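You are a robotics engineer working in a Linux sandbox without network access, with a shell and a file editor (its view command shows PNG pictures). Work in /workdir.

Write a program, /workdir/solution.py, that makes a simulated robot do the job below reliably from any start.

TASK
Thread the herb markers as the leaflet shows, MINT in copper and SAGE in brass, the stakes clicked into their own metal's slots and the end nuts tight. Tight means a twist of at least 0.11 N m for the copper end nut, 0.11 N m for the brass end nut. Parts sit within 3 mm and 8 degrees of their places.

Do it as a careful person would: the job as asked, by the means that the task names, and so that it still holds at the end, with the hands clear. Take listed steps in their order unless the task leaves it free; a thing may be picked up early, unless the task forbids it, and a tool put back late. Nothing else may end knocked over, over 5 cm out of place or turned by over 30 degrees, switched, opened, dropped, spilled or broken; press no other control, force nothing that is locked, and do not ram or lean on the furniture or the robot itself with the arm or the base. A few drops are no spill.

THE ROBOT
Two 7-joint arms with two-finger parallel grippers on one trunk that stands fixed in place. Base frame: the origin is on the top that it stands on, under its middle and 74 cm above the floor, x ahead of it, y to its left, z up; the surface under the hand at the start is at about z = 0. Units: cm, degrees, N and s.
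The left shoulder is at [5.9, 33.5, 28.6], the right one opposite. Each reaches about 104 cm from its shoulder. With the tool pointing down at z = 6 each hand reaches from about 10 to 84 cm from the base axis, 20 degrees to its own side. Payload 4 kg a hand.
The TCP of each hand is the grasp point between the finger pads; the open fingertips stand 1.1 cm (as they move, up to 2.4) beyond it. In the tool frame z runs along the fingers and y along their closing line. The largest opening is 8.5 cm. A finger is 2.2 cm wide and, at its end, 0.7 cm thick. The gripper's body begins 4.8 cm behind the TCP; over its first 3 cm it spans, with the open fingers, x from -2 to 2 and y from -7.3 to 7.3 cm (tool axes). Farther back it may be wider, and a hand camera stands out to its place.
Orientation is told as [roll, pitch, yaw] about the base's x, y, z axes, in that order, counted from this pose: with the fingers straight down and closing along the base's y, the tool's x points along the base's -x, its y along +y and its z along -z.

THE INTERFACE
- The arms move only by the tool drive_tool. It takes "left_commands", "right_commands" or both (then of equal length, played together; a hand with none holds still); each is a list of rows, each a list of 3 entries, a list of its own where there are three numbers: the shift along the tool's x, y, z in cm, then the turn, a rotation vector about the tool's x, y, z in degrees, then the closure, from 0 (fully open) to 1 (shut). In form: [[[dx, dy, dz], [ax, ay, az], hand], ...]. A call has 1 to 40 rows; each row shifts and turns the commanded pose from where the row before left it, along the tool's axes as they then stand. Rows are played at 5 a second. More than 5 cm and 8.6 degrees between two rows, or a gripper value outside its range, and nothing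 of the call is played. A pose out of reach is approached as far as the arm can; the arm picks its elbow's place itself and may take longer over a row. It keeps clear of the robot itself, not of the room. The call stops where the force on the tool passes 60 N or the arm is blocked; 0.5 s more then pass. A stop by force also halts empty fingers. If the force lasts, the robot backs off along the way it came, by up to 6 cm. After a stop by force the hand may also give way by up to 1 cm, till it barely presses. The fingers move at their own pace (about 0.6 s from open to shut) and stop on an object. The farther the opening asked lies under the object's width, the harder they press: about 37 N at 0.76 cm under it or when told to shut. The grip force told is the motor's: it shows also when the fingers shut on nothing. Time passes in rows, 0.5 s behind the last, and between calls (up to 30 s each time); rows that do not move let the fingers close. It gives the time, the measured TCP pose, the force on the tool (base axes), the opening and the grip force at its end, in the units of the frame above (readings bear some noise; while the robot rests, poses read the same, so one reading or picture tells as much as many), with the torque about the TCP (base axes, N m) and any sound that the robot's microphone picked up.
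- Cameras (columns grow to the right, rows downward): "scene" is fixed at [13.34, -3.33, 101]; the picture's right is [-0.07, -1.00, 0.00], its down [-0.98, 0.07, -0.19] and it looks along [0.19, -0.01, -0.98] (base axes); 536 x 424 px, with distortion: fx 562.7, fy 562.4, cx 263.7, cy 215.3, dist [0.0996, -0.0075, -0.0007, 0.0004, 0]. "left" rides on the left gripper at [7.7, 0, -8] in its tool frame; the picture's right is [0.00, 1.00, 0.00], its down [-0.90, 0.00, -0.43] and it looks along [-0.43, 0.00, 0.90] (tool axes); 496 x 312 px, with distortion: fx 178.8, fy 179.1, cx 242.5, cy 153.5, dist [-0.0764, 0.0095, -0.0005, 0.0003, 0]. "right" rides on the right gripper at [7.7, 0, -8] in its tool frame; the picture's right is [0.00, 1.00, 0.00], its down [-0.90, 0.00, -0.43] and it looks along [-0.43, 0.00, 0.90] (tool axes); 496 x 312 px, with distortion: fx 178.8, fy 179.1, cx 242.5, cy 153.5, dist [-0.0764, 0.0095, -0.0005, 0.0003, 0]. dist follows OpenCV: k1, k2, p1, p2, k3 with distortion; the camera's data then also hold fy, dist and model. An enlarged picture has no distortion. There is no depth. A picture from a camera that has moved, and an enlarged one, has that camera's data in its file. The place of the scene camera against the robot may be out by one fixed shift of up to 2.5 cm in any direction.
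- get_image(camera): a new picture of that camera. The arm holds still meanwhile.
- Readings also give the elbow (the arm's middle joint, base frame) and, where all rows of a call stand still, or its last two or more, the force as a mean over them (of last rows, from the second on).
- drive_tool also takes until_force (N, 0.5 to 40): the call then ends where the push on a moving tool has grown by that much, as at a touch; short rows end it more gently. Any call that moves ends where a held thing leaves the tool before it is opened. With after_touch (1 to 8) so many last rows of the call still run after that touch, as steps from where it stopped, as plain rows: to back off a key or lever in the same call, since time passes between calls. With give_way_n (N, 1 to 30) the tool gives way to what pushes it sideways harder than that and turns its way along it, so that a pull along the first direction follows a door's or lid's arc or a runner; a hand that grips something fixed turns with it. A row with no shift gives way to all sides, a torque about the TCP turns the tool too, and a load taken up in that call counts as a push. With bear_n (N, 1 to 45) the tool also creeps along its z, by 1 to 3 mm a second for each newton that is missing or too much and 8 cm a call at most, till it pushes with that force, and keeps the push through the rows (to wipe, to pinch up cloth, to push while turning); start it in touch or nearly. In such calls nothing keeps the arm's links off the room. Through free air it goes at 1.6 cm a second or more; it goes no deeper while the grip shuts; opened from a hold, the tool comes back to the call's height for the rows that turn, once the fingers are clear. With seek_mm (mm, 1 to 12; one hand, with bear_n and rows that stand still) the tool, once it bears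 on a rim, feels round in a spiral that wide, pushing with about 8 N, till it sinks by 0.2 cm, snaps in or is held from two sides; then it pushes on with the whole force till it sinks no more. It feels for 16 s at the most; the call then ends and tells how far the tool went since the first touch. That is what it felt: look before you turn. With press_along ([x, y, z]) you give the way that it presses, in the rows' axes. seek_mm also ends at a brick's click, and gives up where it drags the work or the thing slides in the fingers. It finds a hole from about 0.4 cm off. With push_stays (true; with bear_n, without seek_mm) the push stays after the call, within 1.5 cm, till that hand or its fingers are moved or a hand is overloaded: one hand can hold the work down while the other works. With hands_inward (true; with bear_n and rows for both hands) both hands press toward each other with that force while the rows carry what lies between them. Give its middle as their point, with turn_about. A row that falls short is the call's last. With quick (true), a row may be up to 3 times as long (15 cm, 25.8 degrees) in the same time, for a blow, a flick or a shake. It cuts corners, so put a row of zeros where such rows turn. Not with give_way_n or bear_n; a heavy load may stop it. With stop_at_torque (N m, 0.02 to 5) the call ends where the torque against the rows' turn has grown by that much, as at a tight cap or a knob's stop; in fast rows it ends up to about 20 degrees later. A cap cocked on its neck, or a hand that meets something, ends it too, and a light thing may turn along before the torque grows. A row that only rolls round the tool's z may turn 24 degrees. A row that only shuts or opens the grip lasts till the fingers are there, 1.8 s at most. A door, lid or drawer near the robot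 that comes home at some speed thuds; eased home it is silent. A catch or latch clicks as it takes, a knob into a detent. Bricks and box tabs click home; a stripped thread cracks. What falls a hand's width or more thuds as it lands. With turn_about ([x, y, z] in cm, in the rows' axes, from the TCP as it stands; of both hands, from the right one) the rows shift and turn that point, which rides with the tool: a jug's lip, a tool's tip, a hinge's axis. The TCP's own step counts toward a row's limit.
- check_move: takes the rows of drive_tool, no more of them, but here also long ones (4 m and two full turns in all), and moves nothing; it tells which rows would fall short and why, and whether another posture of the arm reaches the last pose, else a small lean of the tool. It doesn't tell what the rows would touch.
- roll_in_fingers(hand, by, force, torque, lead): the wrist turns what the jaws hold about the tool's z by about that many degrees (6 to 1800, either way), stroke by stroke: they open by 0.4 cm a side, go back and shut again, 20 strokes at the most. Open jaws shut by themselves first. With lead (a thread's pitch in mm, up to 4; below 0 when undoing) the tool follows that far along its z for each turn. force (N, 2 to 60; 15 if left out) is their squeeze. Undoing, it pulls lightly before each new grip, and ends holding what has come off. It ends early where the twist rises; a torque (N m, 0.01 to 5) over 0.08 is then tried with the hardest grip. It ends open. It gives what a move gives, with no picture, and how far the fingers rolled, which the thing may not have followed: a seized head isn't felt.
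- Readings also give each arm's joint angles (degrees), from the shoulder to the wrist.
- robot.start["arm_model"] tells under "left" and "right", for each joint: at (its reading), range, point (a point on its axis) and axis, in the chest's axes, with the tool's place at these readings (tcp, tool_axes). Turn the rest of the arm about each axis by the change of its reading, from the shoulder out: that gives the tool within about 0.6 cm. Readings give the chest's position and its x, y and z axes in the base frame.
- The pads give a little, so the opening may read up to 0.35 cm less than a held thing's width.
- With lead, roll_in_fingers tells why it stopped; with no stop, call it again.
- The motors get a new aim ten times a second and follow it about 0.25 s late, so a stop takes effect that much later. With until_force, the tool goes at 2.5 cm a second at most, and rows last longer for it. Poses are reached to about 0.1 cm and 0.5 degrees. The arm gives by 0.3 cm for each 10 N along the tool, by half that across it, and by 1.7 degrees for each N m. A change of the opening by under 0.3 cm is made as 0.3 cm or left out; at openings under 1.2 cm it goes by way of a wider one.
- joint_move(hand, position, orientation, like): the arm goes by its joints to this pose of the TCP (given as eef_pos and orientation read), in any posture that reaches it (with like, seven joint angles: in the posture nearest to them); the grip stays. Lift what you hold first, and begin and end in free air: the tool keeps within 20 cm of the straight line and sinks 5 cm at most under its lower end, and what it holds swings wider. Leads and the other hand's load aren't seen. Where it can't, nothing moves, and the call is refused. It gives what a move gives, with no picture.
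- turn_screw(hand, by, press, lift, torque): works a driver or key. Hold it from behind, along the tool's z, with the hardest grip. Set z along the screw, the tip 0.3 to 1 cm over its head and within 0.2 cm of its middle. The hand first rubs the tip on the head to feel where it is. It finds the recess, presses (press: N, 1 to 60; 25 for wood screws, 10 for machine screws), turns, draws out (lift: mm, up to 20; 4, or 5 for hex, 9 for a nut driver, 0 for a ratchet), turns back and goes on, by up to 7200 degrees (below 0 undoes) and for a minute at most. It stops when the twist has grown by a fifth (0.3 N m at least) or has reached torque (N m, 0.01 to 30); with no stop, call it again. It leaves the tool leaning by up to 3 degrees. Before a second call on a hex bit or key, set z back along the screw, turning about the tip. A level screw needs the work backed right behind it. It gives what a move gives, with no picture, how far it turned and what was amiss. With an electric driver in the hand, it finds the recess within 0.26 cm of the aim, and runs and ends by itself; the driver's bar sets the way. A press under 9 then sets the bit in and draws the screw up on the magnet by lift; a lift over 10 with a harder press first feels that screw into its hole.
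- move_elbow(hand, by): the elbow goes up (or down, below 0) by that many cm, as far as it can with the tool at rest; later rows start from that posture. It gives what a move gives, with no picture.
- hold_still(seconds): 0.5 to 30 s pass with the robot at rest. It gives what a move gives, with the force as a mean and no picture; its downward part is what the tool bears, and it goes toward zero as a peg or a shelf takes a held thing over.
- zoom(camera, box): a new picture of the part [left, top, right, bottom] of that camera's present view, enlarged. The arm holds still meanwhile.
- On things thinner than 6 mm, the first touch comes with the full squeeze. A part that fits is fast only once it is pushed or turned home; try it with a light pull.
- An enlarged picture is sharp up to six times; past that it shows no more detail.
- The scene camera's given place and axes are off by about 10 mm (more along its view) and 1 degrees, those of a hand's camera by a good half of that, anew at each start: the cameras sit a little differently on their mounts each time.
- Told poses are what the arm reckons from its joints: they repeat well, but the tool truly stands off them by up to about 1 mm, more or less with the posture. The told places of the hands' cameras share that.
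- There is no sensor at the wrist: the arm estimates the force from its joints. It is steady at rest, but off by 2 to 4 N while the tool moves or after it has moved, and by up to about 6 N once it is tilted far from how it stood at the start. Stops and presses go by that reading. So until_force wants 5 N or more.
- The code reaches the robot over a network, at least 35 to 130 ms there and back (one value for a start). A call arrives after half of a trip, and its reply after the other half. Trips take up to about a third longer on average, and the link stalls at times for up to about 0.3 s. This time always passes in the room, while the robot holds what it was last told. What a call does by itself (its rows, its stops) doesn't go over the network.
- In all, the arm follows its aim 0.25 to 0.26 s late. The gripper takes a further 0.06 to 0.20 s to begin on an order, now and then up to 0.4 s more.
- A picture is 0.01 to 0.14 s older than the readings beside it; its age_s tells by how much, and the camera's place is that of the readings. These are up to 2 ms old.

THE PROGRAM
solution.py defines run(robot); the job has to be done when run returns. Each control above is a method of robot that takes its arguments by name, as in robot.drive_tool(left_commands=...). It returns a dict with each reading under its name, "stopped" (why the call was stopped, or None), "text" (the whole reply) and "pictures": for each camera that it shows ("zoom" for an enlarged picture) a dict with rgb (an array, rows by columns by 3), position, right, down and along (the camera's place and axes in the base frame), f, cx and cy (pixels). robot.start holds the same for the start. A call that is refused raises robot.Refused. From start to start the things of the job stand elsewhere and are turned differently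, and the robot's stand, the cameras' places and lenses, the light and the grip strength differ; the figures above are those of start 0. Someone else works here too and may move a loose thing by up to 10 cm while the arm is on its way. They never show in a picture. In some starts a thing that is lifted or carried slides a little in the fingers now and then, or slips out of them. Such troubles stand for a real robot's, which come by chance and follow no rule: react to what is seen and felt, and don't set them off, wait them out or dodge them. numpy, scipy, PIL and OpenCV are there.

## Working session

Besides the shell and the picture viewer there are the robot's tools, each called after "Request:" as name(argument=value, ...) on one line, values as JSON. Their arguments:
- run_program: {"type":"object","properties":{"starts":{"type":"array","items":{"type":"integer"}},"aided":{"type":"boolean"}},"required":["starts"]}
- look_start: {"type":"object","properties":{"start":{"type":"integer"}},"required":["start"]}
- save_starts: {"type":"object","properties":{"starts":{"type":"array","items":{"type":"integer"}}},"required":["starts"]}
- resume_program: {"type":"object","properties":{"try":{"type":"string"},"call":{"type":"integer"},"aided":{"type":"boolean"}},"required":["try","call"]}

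Start 0 reads:
time_s: 0.0
left_eef_pos: [42.54, 17.44, 32.07]
left_orientation: [0.0, 0.0, 0.0]
left_wrist_force: [0.0, 0.0, 0.0]
left_wrist_torque: [0.0, 0.0, 0.0]
left_finger_gap: 8.5
left_grip_force: 0.1
left_joint angles: [-15.6, 19.5, -53.4, 88.6, 15.8, 79.8, 141.0]
left_elbow: [18.91, 37.4, 68.4]
right_eef_pos: [45.56, -29.74, 33.21]
right_orientation: [0.0, -0.1, 0.0]
right_wrist_force: [0.0, 0.0, 0.0]
right_wrist_torque: [0.0, 0.0, 0.0]
right_finger_gap: 8.5
right_grip_force: 0.1
right_joint angles: [-44.9, 33.3, -84.1, 86.8, 33.2, 89.4, 141.6]
right_elbow: [21.19, -49.71, 64.1]
chest position: [-0.01, -0.0, 28.58]
chest axes: [[1.0, 0.0004, 0.0], [-0.0004, 1.0, 0.0], [0.0, 0.0, 1.0]]
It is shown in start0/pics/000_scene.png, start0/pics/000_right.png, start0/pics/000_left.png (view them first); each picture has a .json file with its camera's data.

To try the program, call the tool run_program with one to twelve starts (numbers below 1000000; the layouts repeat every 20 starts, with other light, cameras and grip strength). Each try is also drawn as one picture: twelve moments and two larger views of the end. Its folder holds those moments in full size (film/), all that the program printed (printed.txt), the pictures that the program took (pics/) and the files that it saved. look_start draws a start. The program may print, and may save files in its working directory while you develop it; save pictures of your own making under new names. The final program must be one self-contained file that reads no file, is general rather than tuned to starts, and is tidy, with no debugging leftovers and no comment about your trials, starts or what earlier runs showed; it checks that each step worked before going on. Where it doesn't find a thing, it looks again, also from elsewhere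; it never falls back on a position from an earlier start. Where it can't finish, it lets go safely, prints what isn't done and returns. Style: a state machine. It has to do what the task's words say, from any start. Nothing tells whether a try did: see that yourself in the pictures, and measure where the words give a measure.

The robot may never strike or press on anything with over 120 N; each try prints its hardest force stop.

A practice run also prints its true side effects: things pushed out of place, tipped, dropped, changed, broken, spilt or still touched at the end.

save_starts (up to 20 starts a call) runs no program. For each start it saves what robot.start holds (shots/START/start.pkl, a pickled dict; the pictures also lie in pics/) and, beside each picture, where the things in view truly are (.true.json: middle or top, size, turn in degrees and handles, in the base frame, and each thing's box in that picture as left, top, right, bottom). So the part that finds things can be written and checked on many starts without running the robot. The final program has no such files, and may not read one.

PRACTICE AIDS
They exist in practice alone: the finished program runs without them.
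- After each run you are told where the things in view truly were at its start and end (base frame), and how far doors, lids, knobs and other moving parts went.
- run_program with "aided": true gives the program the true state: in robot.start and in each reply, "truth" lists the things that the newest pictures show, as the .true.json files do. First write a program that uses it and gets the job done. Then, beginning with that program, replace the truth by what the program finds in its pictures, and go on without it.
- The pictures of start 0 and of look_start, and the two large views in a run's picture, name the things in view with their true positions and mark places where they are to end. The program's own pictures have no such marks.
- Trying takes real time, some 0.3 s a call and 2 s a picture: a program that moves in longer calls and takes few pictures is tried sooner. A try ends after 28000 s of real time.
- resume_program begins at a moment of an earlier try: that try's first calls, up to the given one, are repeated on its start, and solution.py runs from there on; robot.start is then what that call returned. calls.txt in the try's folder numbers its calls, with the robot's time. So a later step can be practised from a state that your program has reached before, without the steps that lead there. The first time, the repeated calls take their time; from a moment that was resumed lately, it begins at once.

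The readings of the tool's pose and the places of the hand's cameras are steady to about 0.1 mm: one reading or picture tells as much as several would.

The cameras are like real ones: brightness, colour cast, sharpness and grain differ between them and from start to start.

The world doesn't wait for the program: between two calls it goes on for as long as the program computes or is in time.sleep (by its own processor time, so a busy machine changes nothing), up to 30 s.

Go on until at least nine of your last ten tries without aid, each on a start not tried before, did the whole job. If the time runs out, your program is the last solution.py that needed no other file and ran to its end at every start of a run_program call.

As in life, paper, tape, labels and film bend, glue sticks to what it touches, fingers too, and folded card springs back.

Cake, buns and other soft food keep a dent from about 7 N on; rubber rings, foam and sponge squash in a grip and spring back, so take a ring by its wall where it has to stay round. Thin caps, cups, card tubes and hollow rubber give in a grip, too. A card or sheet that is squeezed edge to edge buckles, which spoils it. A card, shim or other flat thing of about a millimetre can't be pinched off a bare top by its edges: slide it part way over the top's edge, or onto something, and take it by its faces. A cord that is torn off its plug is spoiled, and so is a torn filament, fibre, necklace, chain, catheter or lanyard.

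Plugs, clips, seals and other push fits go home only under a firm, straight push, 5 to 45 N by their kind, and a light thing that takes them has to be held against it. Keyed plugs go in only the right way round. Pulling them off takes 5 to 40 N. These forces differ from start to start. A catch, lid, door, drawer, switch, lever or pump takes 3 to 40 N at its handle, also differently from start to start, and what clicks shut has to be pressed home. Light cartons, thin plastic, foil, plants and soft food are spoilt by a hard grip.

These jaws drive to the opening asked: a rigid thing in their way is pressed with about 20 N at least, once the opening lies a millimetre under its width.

```bash
cd /workdir; ls -laR . | head -50; cat start0/pics/*.json; nproc; free -g; python3 -c "import sys, numpy, scipy, cv2; print(sys.version, numpy.__version__, scipy.__version__, cv2.__version__)"; pip list 2>/dev/null
```

```text
.:
total 16
drwxr-xr-x  4 agent agent 4096 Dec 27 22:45 .
drwxr-xr-x 22 root  root  4096 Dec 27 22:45 ..
drwxr-xr-x  2 agent agent 4096 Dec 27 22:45 pics
drwxr-xr-x  3 agent agent 4096 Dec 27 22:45 start0

./pics:
total 8
drwxr-xr-x 2 agent agent 4096 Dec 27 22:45 .
drwxr-xr-x 4 agent agent 4096 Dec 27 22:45 ..

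./start0:
total 12
drwxr-xr-x 3 agent agent 4096 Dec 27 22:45 .
drwxr-xr-x 4 agent agent 4096 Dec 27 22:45 ..
drwxr-xr-x 2 agent agent 4096 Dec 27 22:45 pics

./start0/pics:
total 792
drwxr-xr-x 2 agent agent   4096 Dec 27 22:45 .
drwxr-xr-x 3 agent agent   4096 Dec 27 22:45 ..
-rw-r--r-- 1 agent agent    273 Jan  1  1970 000_left.json
-rw-r--r-- 1 agent agent 235618 Jan  1  1970 000_left.png
-rw-r--r-- 1 agent agent    274 Jan  1  1970 000_right.json
-rw-r--r-- 1 agent agent 220579 Jan  1  1970 000_right.png
-rw-r--r-- 1 agent agent    272 Jan  1  1970 000_scene.json
-rw-r--r-- 1 agent agent 331134 Jan  1  1970 000_scene.png
{"position": [34.83, 17.32, 39.97], "right": [-0.0003, 1.0, -0.0009], "down": [0.9028, 0.0006, 0.4301], "along": [0.4301, -0.0007, -0.9028], "f": 178.8, "cx": 242.5, "cy": 153.5, "fy": 179.1, "dist": [-0.0764, 0.0095, -0.0005, 0.0003, 0], "model": "radial", "age_s": 0.014}{"position": [37.85, -29.78, 41.17], "right": [-0.0002, 1.0, -0.0006], "down": [0.9023, 0.0005, 0.4312], "along": [0.4312, -0.0005, -0.9023], "f": 178.8, "cx": 242.5, "cy": 153.5, "fy": 179.1, "dist": [-0.0764, 0.0095, -0.0005, 0.0003, 0], "model": "radial", "age_s": 0.018}{"position": [13.34, -3.33, 101.0], "right": [-0.069, -0.9976, 0.0], "down": [-0.98, 0.0678, -0.1869], "along": [0.1864, -0.0129, -0.9824], "f": 562.7, "cx": 263.7, "cy": 215.3, "fy": 562.4, "dist": [0.0996, -0.0075, -0.0007, 0.0004, 0], "model": "radial", "age_s": 0.043}2
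               total        used        free      shared  buff/cache   available
Mem:               3           0           3           0           0           3
Swap:              0           0           0
3.13.15 (main, Aug  5 2026, 12:25:43) [GCC 15.3.0] 2.3.5 1.16.1 4.12.0
```

View /workdir/start0/pics/000_scene.png

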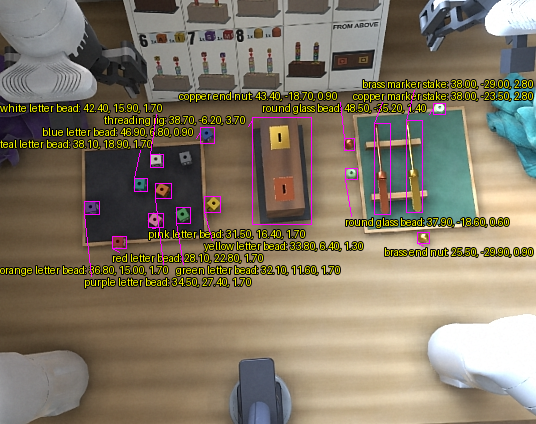

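View /workdir/start0/pics/000_right.png

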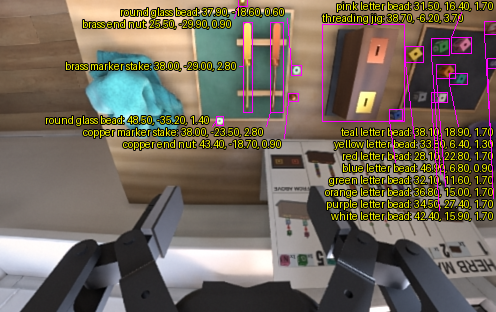

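View /workdir/start0/pics/000_left.png

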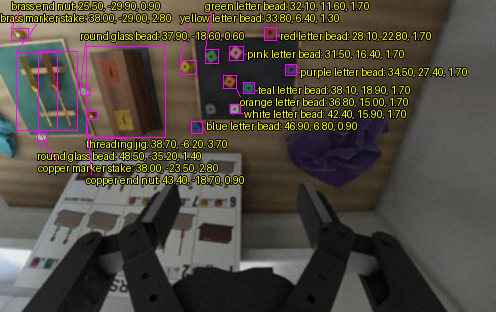

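Request:
save_starts(starts=[0,1,2,3,4,5,6,7,8,9])

```text
shots/0: start.pkl, pics/000_scene.true.json, pics/000_right.true.json, pics/000_left.true.json
shots/1: start.pkl, pics/000_scene.true.json, pics/000_right.true.json, pics/000_left.true.json
shots/2: start.pkl, pics/000_scene.true.json, pics/000_right.true.json, pics/000_left.true.json
shots/3: start.pkl, pics/000_scene.true.json, pics/000_right.true.json, pics/000_left.true.json
shots/4: start.pkl, pics/000_scene.true.json, pics/000_right.true.json, pics/000_left.true.json
shots/5: start.pkl, pics/000_scene.true.json, pics/000_right.true.json, pics/000_left.true.json
shots/6: start.pkl, pics/000_scene.true.json, pics/000_right.true.json, pics/000_left.true.json
shots/7: start.pkl, pics/000_scene.true.json, pics/000_right.true.json, pics/000_left.true.json
shots/8: start.pkl, pics/000_scene.true.json, pics/000_right.true.json, pics/000_left.true.json
shots/9: start.pkl, pics/000_scene.true.json, pics/000_right.true.json, pics/000_left.true.json
```

```bash
cd /workdir; cat > solution.py <<'E'
import pickle, numpy as np
def run(robot):
    s=robot.start
    print(s.keys())
    for k,v in s.items():
        if k!='pictures': print(k, v)
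    print([m for m in dir(robot)])
    for box in ([120,0,260,110],[250,0,390,110],[70,110,230,260],[230,110,350,230],[330,95,490,250]):
        r=robot.zoom(camera='scene', box=box)
        print(r['text']); p=r['pictures']['zoom']; print({k:(v if k!='rgb' else v.shape) for k,v in p.items()})
E
```

```text
(no output)
```

Request:
run_program(starts=[0], aided=true)

```text
start 0: the program ran to its end; ended at 0 s after 5 calls; force stops 0; side effects: none; picture: runs/002_start0/film.png
truly, at the start (base frame, cm): threading jig middle [38.7, -6.2, 3.7], turned 1.0 degrees; round glass bead middle [48.5, -35.2, 1.4], turned 125.0 degrees; teal letter bead middle [38.1, 18.9, 1.7], turned 172.0 degrees; pink letter bead middle [31.5, 16.4, 1.7], turned 53.0 degrees; yellow letter bead middle [33.8, 6.4, 1.3], turned 43.0 degrees; red letter bead middle [28.1, 22.8, 1.7], turned 85.0 degrees; round glass bead middle [37.9, -18.6, 0.6], turned -98.0 degrees; blue letter bead middle [46.9, 6.8, 0.9], turned 118.0 degrees; green letter bead middle [32.1, 11.6, 1.7], turned -154.0 degrees; orange letter bead middle [36.8, 15.0, 1.7], turned -122.0 degrees; purple letter bead middle [34.5, 27.4, 1.7], turned 97.0 degrees; copper marker stake middle [38.0, -23.5, 2.8], turned -90.0 degrees; copper end nut middle [43.4, -18.7, 0.9], turned -30.0 degrees; brass marker stake middle [38.0, -29.0, 2.8], turned -90.0 degrees; brass end nut middle [25.5, -29.9, 0.9], turned 120.0 degrees; white letter bead middle [42.4, 15.9, 1.7], turned -87.0 degrees
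truly, at the end (base frame, cm): threading jig middle [38.7, -6.2, 3.7], turned 1.0 degrees; round glass bead middle [48.5, -35.2, 1.4], turned 125.0 degrees; teal letter bead middle [38.1, 18.9, 1.7], turned 172.0 degrees; pink letter bead middle [31.5, 16.4, 1.7], turned 53.0 degrees; yellow letter bead middle [33.8, 6.4, 1.3], turned 43.0 degrees; red letter bead middle [28.1, 22.8, 1.7], turned 85.0 degrees; round glass bead middle [37.9, -18.6, 0.6], turned -98.0 degrees; blue letter bead middle [46.9, 6.8, 0.9], turned 118.0 degrees; green letter bead middle [32.1, 11.6, 1.7], turned -154.0 degrees; orange letter bead middle [36.8, 15.0, 1.7], turned -122.0 degrees; purple letter bead middle [34.5, 27.4, 1.7], turned 97.0 degrees; copper marker stake middle [38.0, -23.5, 2.8], turned -90.0 degrees; copper end nut middle [43.4, -18.7, 0.9], turned -30.0 degrees; brass marker stake middle [38.0, -29.0, 2.8], turned -90.0 degrees; brass end nut middle [25.5, -29.9, 0.9], turned 120.0 degrees; white letter bead middle [42.4, 15.9, 1.7], turned -87.0 degrees
[6.0, -33.0, -12.83], [5.62, -33.38, 0.0], [13.36, -41.99, 17.58], [21.22, -49.72, 35.51], [37.23, -36.36, 35.67], [45.52, -29.78, 35.57], [45.53, -29.76, 18.82]], 'axis': [[0.0, 0.0, 1.0], [0.7058, 0.7085, 0.0], [-0.3892, 0.3877, -0.8356], [-0.5159, 0.6598, 0.5464], [-0.7839, -0.6208, 0.0093], [-0.6208, 0.784, -0.0007], [-0.0015, -0.0003, 1.0]], 'slides': [False, False, False, False, False, False, False], 'tcp': [45.56, -29.75, 4.62], 'tool_axes': [[-1.0, 0.0004, -0.0015], [0.0004, 1.0, 0.0003], [0.0015, 0.0003, -1.0]]}}
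['Refused', '__class__', '__delattr__', '__dict__', '__dir__', '__doc__', '__eq__', '__firstlineno__', '__format__', '__ge__', '__getattr__', '__getattribute__', '__getstate__', '__gt__', '__hash__', '__init__', '__init_subclass__', '__le__', '__lt__', '__module__', '__ne__', '__new__', '__reduce__', '__reduce_ex__', '__repr__', '__setattr__', '__sizeof__', '__static_attributes__', '__str__', '__subclasshook__', '__weakref__', '_answer', '_n', 'start']
3.87 times; it has an f, cx and cy of its own
{'position': array([ 13.34,  -3.33, 101.  ]), 'right': array([-0.069 , -0.9976,  0.    ]), 'down': array([-0.98  ,  0.0678, -0.1869]), 'along': array([ 0.1864, -0.0129, -0.9824]), 'f': 2175.9, 'cx': 550.3, 'cy': 822.6, 'age_s': 0.046, 'rgb': (421, 536, 3)}
3.86 times; it has an f, cx and cy of its own
{'position': array([ 13.34,  -3.33, 101.  ]), 'right': array([-0.069 , -0.9976,  0.    ]), 'down': array([-0.98  ,  0.0678, -0.1869]), 'along': array([ 0.1864, -0.0129, -0.9824]), 'f': 2172.2, 'cx': 52.5, 'cy': 821.7, 'age_s': 0.036, 'rgb': (421, 536, 3)}
2.82 times; it has an f, cx and cy of its own
{'position': array([ 13.34,  -3.33, 101.  ]), 'right': array([-0.069 , -0.9976,  0.    ]), 'down': array([-0.98  ,  0.0678, -0.1869]), 'along': array([ 0.1864, -0.0129, -0.9824]), 'f': 1584.2, 'cx': 584.8, 'cy': 295.2, 'age_s': 0.039, 'rgb': (421, 536, 3)}
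3.52 times; it has an f, cx and cy of its own
{'position': array([ 13.34,  -3.33, 101.  ]), 'right': array([-0.069 , -0.9976,  0.    ]), 'down': array([-0.98  ,  0.0678, -0.1869]), 'along': array([ 0.1864, -0.0129, -0.9824]), 'f': 1981.9, 'cx': 175.7, 'cy': 369.4, 'age_s': 0.018, 'rgb': (421, 536, 3)}
2.73 times; it has an f, cx and cy of its own
{'position': array([ 13.34,  -3.33, 101.  ]), 'right': array([-0.069 , -0.9976,  0.    ]), 'down': array([-0.98  ,  0.0678, -0.1869]), 'along': array([ 0.1864, -0.0129, -0.9824]), 'f': 1536.2, 'cx': -126.0, 'cy': 326.4, 'age_s': 0.041, 'rgb': (421, 536, 3)}
```

```bash
cd /workdir; ls -R runs | head -60; cat runs/002_start0/printed.txt | cut -c1-3000; cat runs/002_start0/calls.txt; cat shots/0/pics/000_scene.true.json
```

```text
runs:
002_start0

runs/002_start0:
calls.txt
film
film.png
pics
printed.txt
solution.py

runs/002_start0/film:
00_0s.png
01_0s.png
02_0s.png
03_0s.png
04_0s.png
05_0s.png
06_0s.png
07_0s.png
08_0s.png
09_0s.png
10_0s.png
11_0s.png

runs/002_start0/pics:
000_left.json
000_left.png
000_right.json
000_right.png
000_scene.json
000_scene.png
001_zoom.json
001_zoom.png
002_zoom.json
002_zoom.png
003_zoom.json
003_zoom.png
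004_zoom.json
004_zoom.png
005_zoom.json
005_zoom.png
dict_keys(['stopped', 'text', 'time_s', 'left_eef_pos', 'left_orientation', 'left_wrist_force', 'left_wrist_torque', 'left_finger_gap', 'left_grip_force', 'left_joint angles', 'left_elbow', 'right_eef_pos', 'right_orientation', 'right_wrist_force', 'right_wrist_torque', 'right_finger_gap', 'right_grip_force', 'right_joint angles', 'right_elbow', 'chest position', 'chest axes', 'truth', 'pictures', 'arm_model'])
stopped None
text time_s: 0.0
left_eef_pos: [42.54, 17.44, 32.07]
left_orientation: [0.0, 0.0, 0.0]
left_wrist_force: [0.0, 0.0, 0.0]
left_wrist_torque: [0.0, 0.0, 0.0]
left_finger_gap: 8.5
left_grip_force: 0.1
left_joint angles: [-15.6, 19.5, -53.4, 88.6, 15.8, 79.8, 141.0]
left_elbow: [18.91, 37.4, 68.4]
right_eef_pos: [45.56, -29.74, 33.21]
right_orientation: [0.0, -0.1, 0.0]
right_wrist_force: [0.0, 0.0, 0.0]
right_wrist_torque: [0.0, 0.0, 0.0]
right_finger_gap: 8.5
right_grip_force: 0.1
right_joint angles: [-44.9, 33.3, -84.1, 86.8, 33.2, 89.4, 141.6]
right_elbow: [21.19, -49.71, 64.1]
chest position: [-0.01, -0.0, 28.58]
chest axes: [[1.0, 0.0004, 0.0], [-0.0004, 1.0, 0.0], [0.0, 0.0, 1.0]]
time_s 0.0
left_eef_pos [42.54, 17.44, 32.07]
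left_orientation [0.0, 0.0, 0.0]
left_wrist_force [0.0, 0.0, 0.0]
left_wrist_torque [0.0, 0.0, 0.0]
left_finger_gap 8.5
left_grip_force 0.1
left_joint angles [-15.6, 19.5, -53.4, 88.6, 15.8, 79.8, 141.0]
left_elbow [18.91, 37.4, 68.4]
right_eef_pos [45.56, -29.74, 33.21]
right_orientation [0.0, -0.1, 0.0]
right_wrist_force [0.0, 0.0, 0.0]
right_wrist_torque [0.0, 0.0, 0.0]
right_finger_gap 8.5
right_grip_force 0.1
right_joint angles [-44.9, 33.3, -84.1, 86.8, 33.2, 89.4, 141.6]
right_elbow [21.19, -49.71, 64.1]
chest position [-0.01, -0.0, 28.58]
chest axes [[1.0, 0.0004, 0.0], [-0.0004, 1.0, 0.0], [0.0, 0.0, 1.0]]
truth [{'name': 'threading jig', 'centre': [38.7, -6.2, 3.7], 'size': [17.6, 9.0, 7.4], 'yaw': 1.0, 'tilt': 0, 'foot_top_z': [0.0, 7.4]}, {'name': 'round glass bead', 'centre': [48.5, -35.2, 1.4], 'size': [1.8, 1.8, 1.2], 'yaw': 125.0, 'tilt': 0, 'foot_top_z': [0.8, 2.0]}, {'name': 'teal letter bead', 'centre': [38.1, 18.9, 1.7], 'size': [1.8, 1.8, 1.8], 'yaw': 172.0, 'tilt': 0, 'foot_top_z': [0.8, 2.6]}, {'name': 'pink letter bead', 'centre': [31.5, 16.4, 1.7], 'size': [1.8, 1.8, 1.8], 'yaw': 53.0, 'tilt': 0, 'foot_top_z': [0.8, 2.6]}, {'name': 'yellow letter bead', 'centre': [33.8, 6.4, 1.3], 'size': [1.8, 1.8, 1.8], 'yaw': 43.0, 'tilt': 22, 'foot_top_z': [0.0, 2.6]}, {'name': 'red letter bead', 'centre': [28.1, 22.8, 1.7], 'size': [1.8, 1.8, 1.8], 'yaw': 85.0, 'tilt': 0, 'foot_top_z': [0.8, 2.6]}, {'name': 'round glass bead', 'centre': [37.9, -18.6, 0.6], 'size': [1.8, 1.8, 1.2], 'yaw': -98.0, 'tilt': 0, 'foot_top_z': [0.0, 1.2]}, {'name': 'blue letter bead', 'centre': [46.9, 6.8, 0.9], 'size': [1.8, 1.8, 1.8], 'yaw': 118.0, 'tilt': 0, 'foot_top_z': [0.0, 1.8]}, {'name': 'green letter bead', 'centre': [32.1, 11.6, 1.7], 'size': [1.8, 1.8, 1.8], 'yaw': -154.0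, 'tilt': 0, 'foot_top_z': [0.8, 2.6]}, {'name': 'orange letter bead', 'centre': [36.8, 15.0, 1.7], 'size': [1.8, 1.8, 1.8], 'yaw': -122.0, 'tilt': 0, 'foot_top_z': [0.8, 2.6]}, {'name': 'purple letter bead', 'centre': [34.5, 27.4, 1.7], 'size': [1.8, 1.8, 1.8], 'yaw': 97.0, 'tilt': 0, 'foot_top_z': [0.8, 2.6]}, {'name': 'copper marker stake', 'centre': [38.0, -23.5, 2.8], 'size': [1.8, 1.8, 16.6], 'yaw': -90.0, 'tilt': 90, 'foot_top_z': [1.9, 3.7]}, {'name': 'copper end nut', 'centre': [43.4, -18.7, 0.9], 'size': [1.7, 1.7, 1.8], 'yaw': -30.0, 'tilt': 0, 'foot_top_z': [0.0, 1.8]}, {'name': 'brass marker stake', 'centre': [38.0, -29.0, 2.8], 'size': [1.8, 1.8, 16.6], 'yaw': -90.0, 'tilt': 90, 'foot_top_z': [1.9, 3.7]}, {'name': 'brass end nut', 'centre': [25.5, -29.9, 0.9], 'size': [1.7, 1.7, 1.8], 'yaw': 120.0, 'tilt': 0, 'foot_top_z': [0.0, 1.8]}, {'name': 'white letter bead', 'centre': [42.4, 15.9, 1.7], 'size': [1.8, 1.8, 1.8], 'yaw': -87.0, 'tilt': 0, 'foot_top_z': [0.8, 2.6]}]
arm_model {'left': {'at': [-15.62, 19.53, -53.4, 88.59, 15.83, 79.84, 141.01], 'range': [[-175.0, 175.0], [-126.0, 126.0], [-175.0, 175.0], [2.0, 145.0], [-175.0, 175.0], [-117.0, 117.0], [-175.0, 175.0]], 'point': [[6.0, 33.0, -12.83], [5.86, 33.52, 0.0], [12.46, 36.03, 19.83], [18.87, 37.42, 39.83], [34.45, 24.01, 36.33], [42.55, 17.44, 34.46], [42.54, 17.42, 17.72]], 'axis': [[0.0, 0.0, -1.0], [-0.2692, 0.9631, 0.0], [0.322, 0.09, 0.9424], [0.5682, 0.7779, -0.2684], [0.765, -0.6195, -0.1762], [0.6294, 0.7771, 0.0001], [0.0002, 0.0, -1.0]], 'slides': [False, False, False, False, False, False, False], 'tcp': [42.54, 17.42, 3.51], 'tool_axes': [[-1.0, 0.0002, -0.0002], [0.0002, 1.0, 0.0], [0.0002, 0.0, -1.0]]}, 'right': {'at': [-44.89, 33.32, -84.07, 86.75, 33.16, 89.39, 141.6], 'range': [[-175.0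, 175.0], [-126.0, 126.0], [-175.0, 175.0], [2.0, 145.0], [-175.0, 175.0], [-117.0, 117.0], [-175.0, 175.0]], 'point': [[6.0, -33.0, -12.83], [5.62, -33.38, 0.0], [13.36, -41.99, 17.58], [21.22, -49.72, 35.51], [37.23, -36.36, 35.67], [45.52, -29.78, 35.57], [45.53, -29.76, 18.82]], 'axis': [[0.0, 0.0, 1.0], [0.7058, 0.7085, 0.0], [-0.3892, 0.3877, -0.8356], [-0.5159, 0.6598, 0.5464], [-0.7839, -0.6208, 0.0093], [-0.6208, 0.784, -0.0007], [-0.0015, -0.0003, 1.0]], 'slides': [False, False, False, False, False, False, False], 'tcp': [45.56, -29.75, 4.62], 'tool_axes': [[-1.0, 0.0004, -0.0015], [0.0004, 1.0, 0.0003], [0.0015, 0.0003, -1.0]]}}
['Refused', '__class__', '__delattr__', '__dict__', '__dir__', '__doc__', '__eq__', '__firstlineno__', '__format__', '__ge__', '__getattr__', '__getattribute__', '__getstate__', '__gt__', '__hash__', '__init__', '__init_subclass__', '__le__', '__lt__', '__module__', '__ne__', '__new__', '__reduce__', '__reduce_ex__', '__repr__', '__setattr__', '__sizeof__', '__static_attributes__', '__str__', '__subclasshook__', '__weakref__', '_answer', '_n', 'start']
3.87 times; it has an f, cx and cy of its own
{'position': array([ 13.34,  -3.33, 101.  ]), 'right': array([-0.069 , -0.9976,  0.    ]), 'down': array([-0.98  ,  0.0678, -0.1869]), 'along': array([ 0.1864, -0.0129, -0.9824]), 'f': 2175.9, 'cx': 550.3, 'cy': 822.6, 'age_s': 0.046, 'rgb': (421, 536, 3)}
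3.86 times; it has an f, cx and cy of its own
{'position': array([ 13.34,  -3.33, 101.  ]), 'right': array([-0.069 , -0.9976,  0.    ]), 'down': array([-0.98  ,  0.0678, -0.1869]), 'along': array([ 0.1864, -0.0129, -0.9824]), 'f': 2172.2, 'cx': 52.5, 'cy': 821.7, 'age_s': 0.036, 'rgb': (421, 536, 3)}
2.82 times; it has an f, cx and cy of its own
{'position': array([ 13.34,  -3.33, 101.  ]), 'right': array([-0.069 , -0.9976,  0.    ]), 'down': array([-0.98  ,  0.0678, -0.1869]), 'along': array([ 0.1864, -0.0129, -0.9824]), 'f': 1584.2, 'cx': 584.8, 'cy': 295.2, 'age_s': 0.039, 'rgb': (421, 536, 3)}
3.52 times; it has an f, cx and cy of its own
{'position': array([ 13.34,  -3.33, 101.  ]), 'right': array([-0.069 , -0.9976,  0.    ]), 'down': array([-0.98  ,  0.0678, -0.1869]), 'along': array([ 0.1864, -0.0129, -0.9824]), 'f': 1981.9, 'cx': 175.7, 'cy': 369.4, 'age_s': 0.018, 'rgb': (421, 536, 3)}
2.73 times; it has an f, cx and cy of its own
{'position': array([ 13.34,  -3.33, 101.  ]), 'right': array([-0.069 , -0.9976,  0.    ]), 'down': array([-0.98  ,  0.0678, -0.1869]), 'along': array([ 0.1864, -0.0129, -0.9824]), 'f': 1536.2, 'cx': -126.0, 'cy': 326.4, 'age_s': 0.041, 'rgb': (421, 536, 3)}
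1 0.1 s zoom
2 0.2 s zoom
3 0.2 s zoom
4 0.3 s zoom
5 0.4 s zoom
{"time_s": 0.0, "things": [{"name": "threading jig", "centre": [38.7, -6.2, 3.7], "size": [17.6, 9.0, 7.4], "yaw": 1.0, "tilt": 0, "foot_top_z": [0.0, 7.4], "box": [252, 117, 311, 224]}, {"name": "round glass bead", "centre": [48.5, -35.2, 1.4], "size": [1.8, 1.8, 1.2], "yaw": 125.0, "tilt": 0, "foot_top_z": [0.8, 2.0], "box": [433, 103, 445, 114]}, {"name": "teal letter bead", "centre": [38.1, 18.9, 1.7], "size": [1.8, 1.8, 1.8], "yaw": 172.0, "tilt": 0, "foot_top_z": [0.8, 2.6], "box": [134, 178, 147, 191]}, {"name": "pink letter bead", "centre": [31.5, 16.4, 1.7], "size": [1.8, 1.8, 1.8], "yaw": 53.0, "tilt": 0, "foot_top_z": [0.8, 2.6], "box": [148, 213, 163, 227]}, {"name": "yellow letter bead", "centre": [33.8, 6.4, 1.3], "size": [1.8, 1.8, 1.8], "yaw": 43.0, "tilt": 22, "foot_top_z": [0.0, 2.6], "box": [204, 196, 220, 212]}, {"name": "red letter bead", "centre": [28.1, 22.8, 1.7], "size": [1.8, 1.8, 1.8], "yaw": 85.0, "tilt": 0, "foot_top_z": [0.8, 2.6], "box": [112, 236, 126, 248]}, {"name": "round glass bead", "centre": [37.9, -18.6, 0.6], "size": [1.8, 1.8, 1.2], "yaw": -98.0, "tilt": 0, "foot_top_z": [0.0, 1.2], "box": [345, 168, 357, 179]}, {"name": "blue letter bead", "centre": [46.9, 6.8, 0.9], "size": [1.8, 1.8, 1.8], "yaw": 118.0, "tilt": 0, "foot_top_z": [0.0, 1.8], "box": [200, 127, 214, 143]}, {"name": "green letter bead", "centre": [32.1, 11.6, 1.7], "size": [1.8, 1.8, 1.8], "yaw": -154.0, "tilt": 0, "foot_top_z": [0.8, 2.6], "box": [176, 207, 190, 223]}, {"name": "orange letter bead", "centre": [36.8, 15.0, 1.7], "size": [1.8, 1.8, 1.8], "yaw": -122.0, "tilt": 0, "foot_top_z": [0.8, 2.6], "box": [155, 183, 171, 198]}, {"name": "purple letter bead", "centre": [34.5, 27.4, 1.7], "size": [1.8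, 1.8, 1.8], "yaw": 97.0, "tilt": 0, "foot_top_z": [0.8, 2.6], "box": [84, 201, 99, 214]}, {"name": "copper marker stake", "centre": [38.0, -23.5, 2.8], "size": [1.8, 1.8, 16.6], "yaw": -90.0, "tilt": 90, "foot_top_z": [1.9, 3.7], "box": [374, 123, 390, 214]}, {"name": "copper end nut", "centre": [43.4, -18.7, 0.9], "size": [1.7, 1.7, 1.8], "yaw": -30.0, "tilt": 0, "foot_top_z": [0.0, 1.8], "box": [344, 138, 354, 150]}, {"name": "brass marker stake", "centre": [38.0, -29.0, 2.8], "size": [1.8, 1.8, 16.6], "yaw": -90.0, "tilt": 90, "foot_top_z": [1.9, 3.7], "box": [406, 120, 422, 212]}, {"name": "brass end nut", "centre": [25.5, -29.9, 0.9], "size": [1.7, 1.7, 1.8], "yaw": 120.0, "tilt": 0, "foot_top_z": [0.0, 1.8], "box": [417, 232, 429, 243]}, {"name": "white letter bead", "centre": [42.4, 15.9, 1.7], "size": [1.8, 1.8, 1.8], "yaw": -87.0, "tilt": 0, "foot_top_z": [0.8, 2.6], "box": [150, 154, 163, 167]}]}
```

View /workdir/runs/002_start0/pics/001_zoom.png

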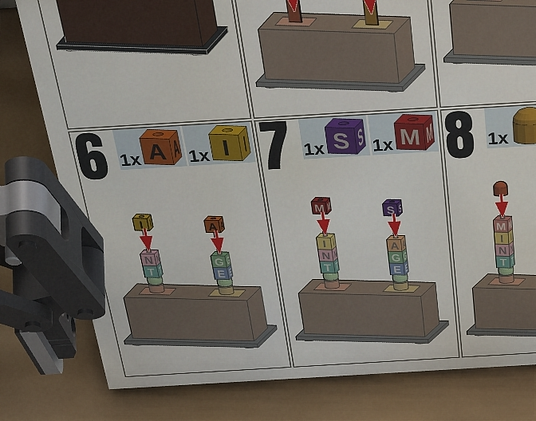

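View /workdir/runs/002_start0/pics/002_zoom.png

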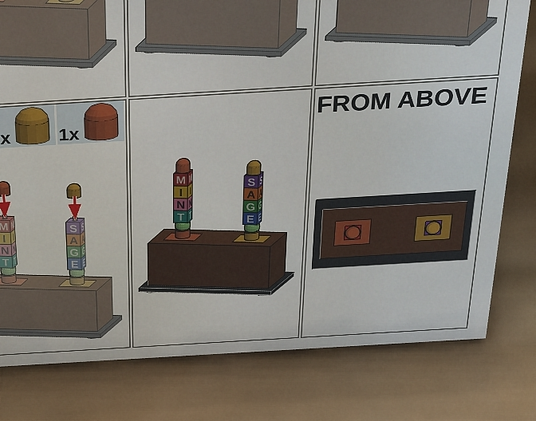

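View /workdir/runs/002_start0/pics/003_zoom.png

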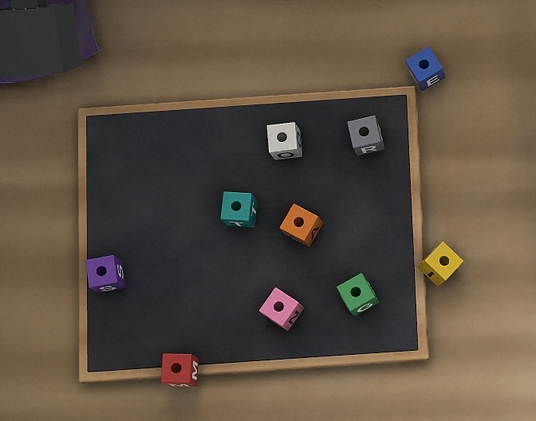

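View /workdir/runs/002_start0/pics/004_zoom.png

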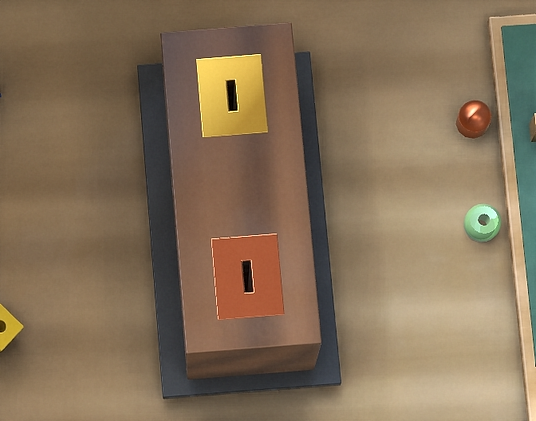

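View /workdir/runs/002_start0/pics/005_zoom.png

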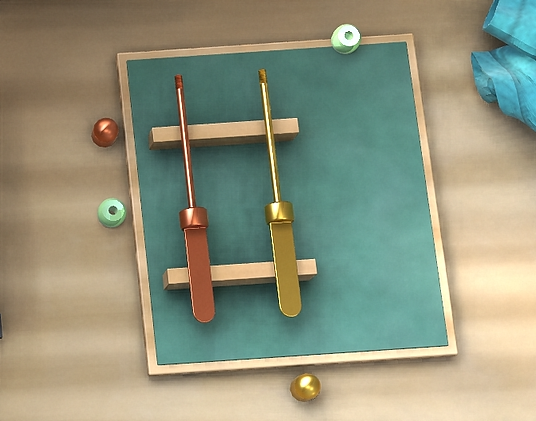

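View /workdir/runs/002_start0/film.png

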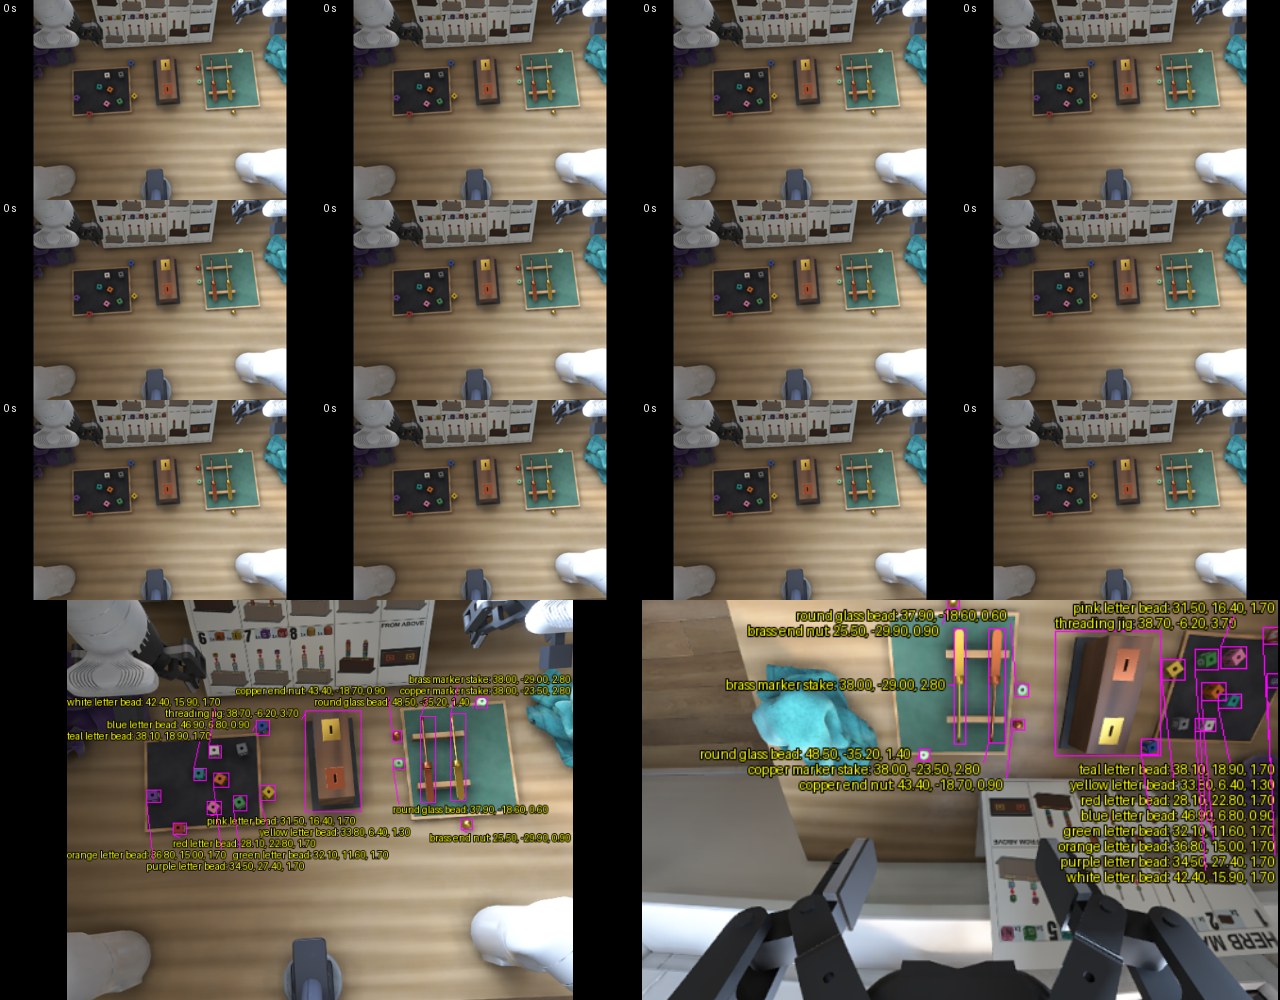

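```bash
cd /workdir; cat > montage.py <<'E'
import sys, cv2, numpy as np
def montage(files, out, cols=2, scale=1.0):
    ims=[cv2.imread(f) if isinstance(f,str) else f for f in files]
    ims=[cv2.resize(i,None,fx=scale,fy=scale,interpolation=cv2.INTER_CUBIC if scale>1 else cv2.INTER_AREA) for i in ims]
    h=max(i.shape[0] for i in ims); w=max(i.shape[1] for i in ims)
    rows=(len(ims)+cols-1)//cols
    M=np.zeros((rows*h,cols*w,3),np.uint8)
    for k,i in enumerate(ims):
        r,c=divmod(k,cols); M[r*h:r*h+i.shape[0],c*w:c*w+i.shape[1]]=i
    cv2.imwrite(out,M)
if __name__=='__main__':
    montage(sys.argv[4:],sys.argv[1],int(sys.argv[2]),float(sys.argv[3]))
E
mkdir -p v; python3 montage.py v/m.png 3 1 shots/{1,2,3,4,5,6,7,8,9}/pics/000_scene.png
python3 - <<'E'
import json,pickle
for s in range(10):
    d=json.load(open(f'/workdir/shots/{s}/pics/000_scene.true.json'))
    st=pickle.load(open(f'/workdir/shots/{s}/start.pkl','rb'))
    print('---',s, st['left_eef_pos'],st['right_eef_pos'],st['left_orientation'], st['chest position'], st['pictures']['scene']['position'])
    for t in sorted(d['things'],key=lambda t:t['name']):
        print('  ',t['name'],t['centre'],t['size'],t['yaw'],t['tilt'])
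E
```

```text
--- 0 [42.54, 17.44, 32.07] [45.56, -29.74, 33.21] [0.0, 0.0, 0.0] [-0.01, -0.0, 28.58] [ 13.34  -3.33 101.  ]
   blue letter bead [46.9, 6.8, 0.9] [1.8, 1.8, 1.8] 118.0 0
   brass end nut [25.5, -29.9, 0.9] [1.7, 1.7, 1.8] 120.0 0
   brass marker stake [38.0, -29.0, 2.8] [1.8, 1.8, 16.6] -90.0 90
   copper end nut [43.4, -18.7, 0.9] [1.7, 1.7, 1.8] -30.0 0
   copper marker stake [38.0, -23.5, 2.8] [1.8, 1.8, 16.6] -90.0 90
   green letter bead [32.1, 11.6, 1.7] [1.8, 1.8, 1.8] -154.0 0
   orange letter bead [36.8, 15.0, 1.7] [1.8, 1.8, 1.8] -122.0 0
   pink letter bead [31.5, 16.4, 1.7] [1.8, 1.8, 1.8] 53.0 0
   purple letter bead [34.5, 27.4, 1.7] [1.8, 1.8, 1.8] 97.0 0
   red letter bead [28.1, 22.8, 1.7] [1.8, 1.8, 1.8] 85.0 0
   round glass bead [48.5, -35.2, 1.4] [1.8, 1.8, 1.2] 125.0 0
   round glass bead [37.9, -18.6, 0.6] [1.8, 1.8, 1.2] -98.0 0
   teal letter bead [38.1, 18.9, 1.7] [1.8, 1.8, 1.8] 172.0 0
   threading jig [38.7, -6.2, 3.7] [17.6, 9.0, 7.4] 1.0 0
   white letter bead [42.4, 15.9, 1.7] [1.8, 1.8, 1.8] -87.0 0
   yellow letter bead [33.8, 6.4, 1.3] [1.8, 1.8, 1.8] 43.0 22
--- 1 [36.86, 7.93, 32.61] [36.98, -27.26, 36.5] [0.0, 0.0, 0.0] [-0.01, -0.0, 28.59] [-7.98 -2.44 96.55]
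   blue letter bead [32.3, 24.9, 1.7] [1.8, 1.8, 1.8] 2.0 0
   brass end nut [25.6, -38.4, 1.7] [1.7, 1.7, 1.8] -51.0 0
   brass marker stake [28.0, -29.0, 2.8] [1.8, 1.8, 16.6] -90.0 90
   copper end nut [35.5, -33.6, 1.7] [1.7, 1.7, 1.8] -143.0 0
   copper marker stake [28.0, -23.5, 2.8] [1.8, 1.8, 16.6] -90.0 90
   green letter bead [27.4, 19.3, 1.7] [1.8, 1.8, 1.8] 120.0 0
   leaflet [52.4, 4.5, 13.3] [42.0, 19.3, 26.5] -89.0 0
   orange letter bead [18.1, 21.5, 1.7] [1.8, 1.8, 1.8] -6.0 0
   pink letter bead [29.2, 10.3, 1.7] [1.8, 1.8, 1.8] -99.0 0
   purple letter bead [37.3, 23.1, 1.2] [1.8, 1.8, 1.8] 24.0 29
   red letter bead [15.1, 29.5, 0.9] [1.8, 1.8, 1.8] 77.0 90
   round glass bead [21.2, -33.1, 1.4] [1.8, 1.8, 1.2] 96.0 0
   round glass bead [21.1, -18.6, 0.6] [1.8, 1.8, 1.2] 133.0 0
   teal letter bead [22.9, 29.2, 1.7] [1.8, 1.8, 1.8] 6.0 0
   threading jig [27.6, -6.2, 3.7] [17.6, 9.0, 7.4] 82.0 0
   yellow letter bead [20.7, 13.2, 1.7] [1.8, 1.8, 1.8] -41.0 0
--- 2 [46.04, -0.16, 37.99] [48.66, -57.4, 27.09] [-0.1, -0.2, 0.2] [-0.01, -0.0, 28.59] [-8.71  1.11 76.47]
   blue letter bead [13.6, 10.0, 1.7] [1.8, 1.8, 1.8] -137.0 0
   brass end nut [21.1, -18.0, 0.8] [1.7, 1.7, 1.8] -11.0 90
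   brass marker stake [23.0, -29.0, 2.8] [1.8, 1.8, 16.6] -90.0 90
   copper end nut [20.8, -38.3, 1.7] [1.7, 1.7, 1.8] 6.0 0
   copper marker stake [23.0, -23.5, 2.8] [1.8, 1.8, 16.6] -90.0 90
   green letter bead [24.1, 30.9, 1.2] [1.8, 1.8, 1.8] -161.0 28
   leaflet [46.8, -0.1, 13.3] [42.0, 19.3, 26.5] -90.0 0
   orange letter bead [22.0, 14.9, 1.7] [1.8, 1.8, 1.8] -117.0 0
   pink letter bead [20.2, 19.5, 1.7] [1.8, 1.8, 1.8] -95.0 0
   purple letter bead [11.7, 13.6, 0.9] [1.8, 1.8, 1.8] -4.0 0
   red letter bead [25.2, 21.1, 1.7] [1.8, 1.8, 1.8] -96.0 0
   round glass bead [18.8, -33.2, 1.4] [1.8, 1.8, 1.2] 25.0 0
   round glass bead [16.7, -39.8, 1.4] [1.8, 1.8, 1.2] -180.0 0
   teal letter bead [33.6, 20.0, 0.9] [1.8, 1.8, 1.8] 70.0 90
   threading jig [23.5, -5.4, 3.7] [17.6, 9.0, 7.4] -136.0 0
   yellow letter bead [28.5, 25.7, 1.7] [1.8, 1.8, 1.8] -163.0 0
--- 3 [40.72, 21.3, 28.55] [47.36, -26.64, 33.47] [0.1, 0.1, 0.1] [-0.0, -0.01, 28.57] [ -4.87   0.67 103.  ]
   blue letter bead [26.5, 15.2, 1.7] [1.8, 1.8, 1.8] 168.0 0
   brass end nut [24.3, -13.6, 0.9] [1.7, 1.7, 1.8] -146.0 0
   brass marker stake [33.0, -24.0, 2.8] [1.8, 1.8, 16.6] -90.0 90
   copper end nut [24.0, -29.9, 1.7] [1.7, 1.7, 1.8] -153.0 0
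   copper marker stake [33.0, -18.5, 2.8] [1.8, 1.8, 16.6] -90.0 90
   green letter bead [35.1, 36.7, 0.9] [1.8, 1.8, 1.8] 177.0 90
   orange letter bead [25.3, 36.1, 0.9] [1.8, 1.8, 1.8] 155.0 90
   pink letter bead [20.9, 28.4, 0.9] [1.8, 1.8, 1.8] -100.0 90
   purple letter bead [32.5, 21.2, 1.7] [1.8, 1.8, 1.8] -51.0 0
   red letter bead [25.4, 19.5, 1.7] [1.8, 1.8, 1.8] -17.0 0
   round glass bead [42.3, -36.2, 0.6] [1.8, 1.8, 1.2] 81.0 0
   round glass bead [26.0, -36.4, 0.6] [1.8, 1.8, 1.2] -95.0 0
   teal letter bead [39.4, 25.6, 1.7] [1.8, 1.8, 1.8] -124.0 0
   threading jig [30.3, 0.3, 3.7] [17.6, 9.0, 7.4] 54.0 0
   white letter bead [37.4, 20.9, 1.7] [1.8, 1.8, 1.8] -87.0 0
   yellow letter bead [33.9, 30.0, 1.7] [1.8, 1.8, 1.8] -174.0 0
--- 4 [45.87, -3.62, 37.89] [42.56, -46.1, 34.88] [0.0, 0.0, 0.1] [-0.0, 0.0, 28.58] [-28.44  38.4   76.23]
   blue letter bead [21.2, 10.5, 1.7] [1.8, 1.8, 1.8] -6.0 0
   brass end nut [43.0, -34.7, 0.8] [1.7, 1.7, 1.8] -145.0 88
   brass marker stake [28.3, -30.7, 2.8] [1.8, 1.8, 16.6] -90.0 90
   copper end nut [34.3, -41.2, 1.7] [1.7, 1.7, 1.8] -32.0 0
   copper marker stake [28.3, -25.2, 2.8] [1.8, 1.8, 16.6] -90.0 90
   leaflet [52.0, -6.1, 13.3] [42.0, 19.3, 26.5] -91.0 0
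   orange letter bead [16.9, 11.1, 1.3] [1.8, 1.8, 1.8] 49.0 24
   pink letter bead [26.9, 10.7, 1.7] [1.8, 1.8, 1.8] -98.0 0
   purple letter bead [17.2, 19.2, 1.4] [1.8, 1.8, 1.8] -139.0 30
   red letter bead [26.9, 16.4, 1.7] [1.8, 1.8, 1.8] -109.0 0
   round glass bead [16.1, -23.7, 0.6] [1.8, 1.8, 1.2] 12.0 0
   round glass bead [23.8, -34.5, 1.4] [1.8, 1.8, 1.2] -112.0 0
   teal letter bead [37.1, 6.6, 0.9] [1.8, 1.8, 1.8] -100.0 0Traceback (most recent call last):
  File "<stdin>", line 7, in <module>
KeyError: 'size'
```

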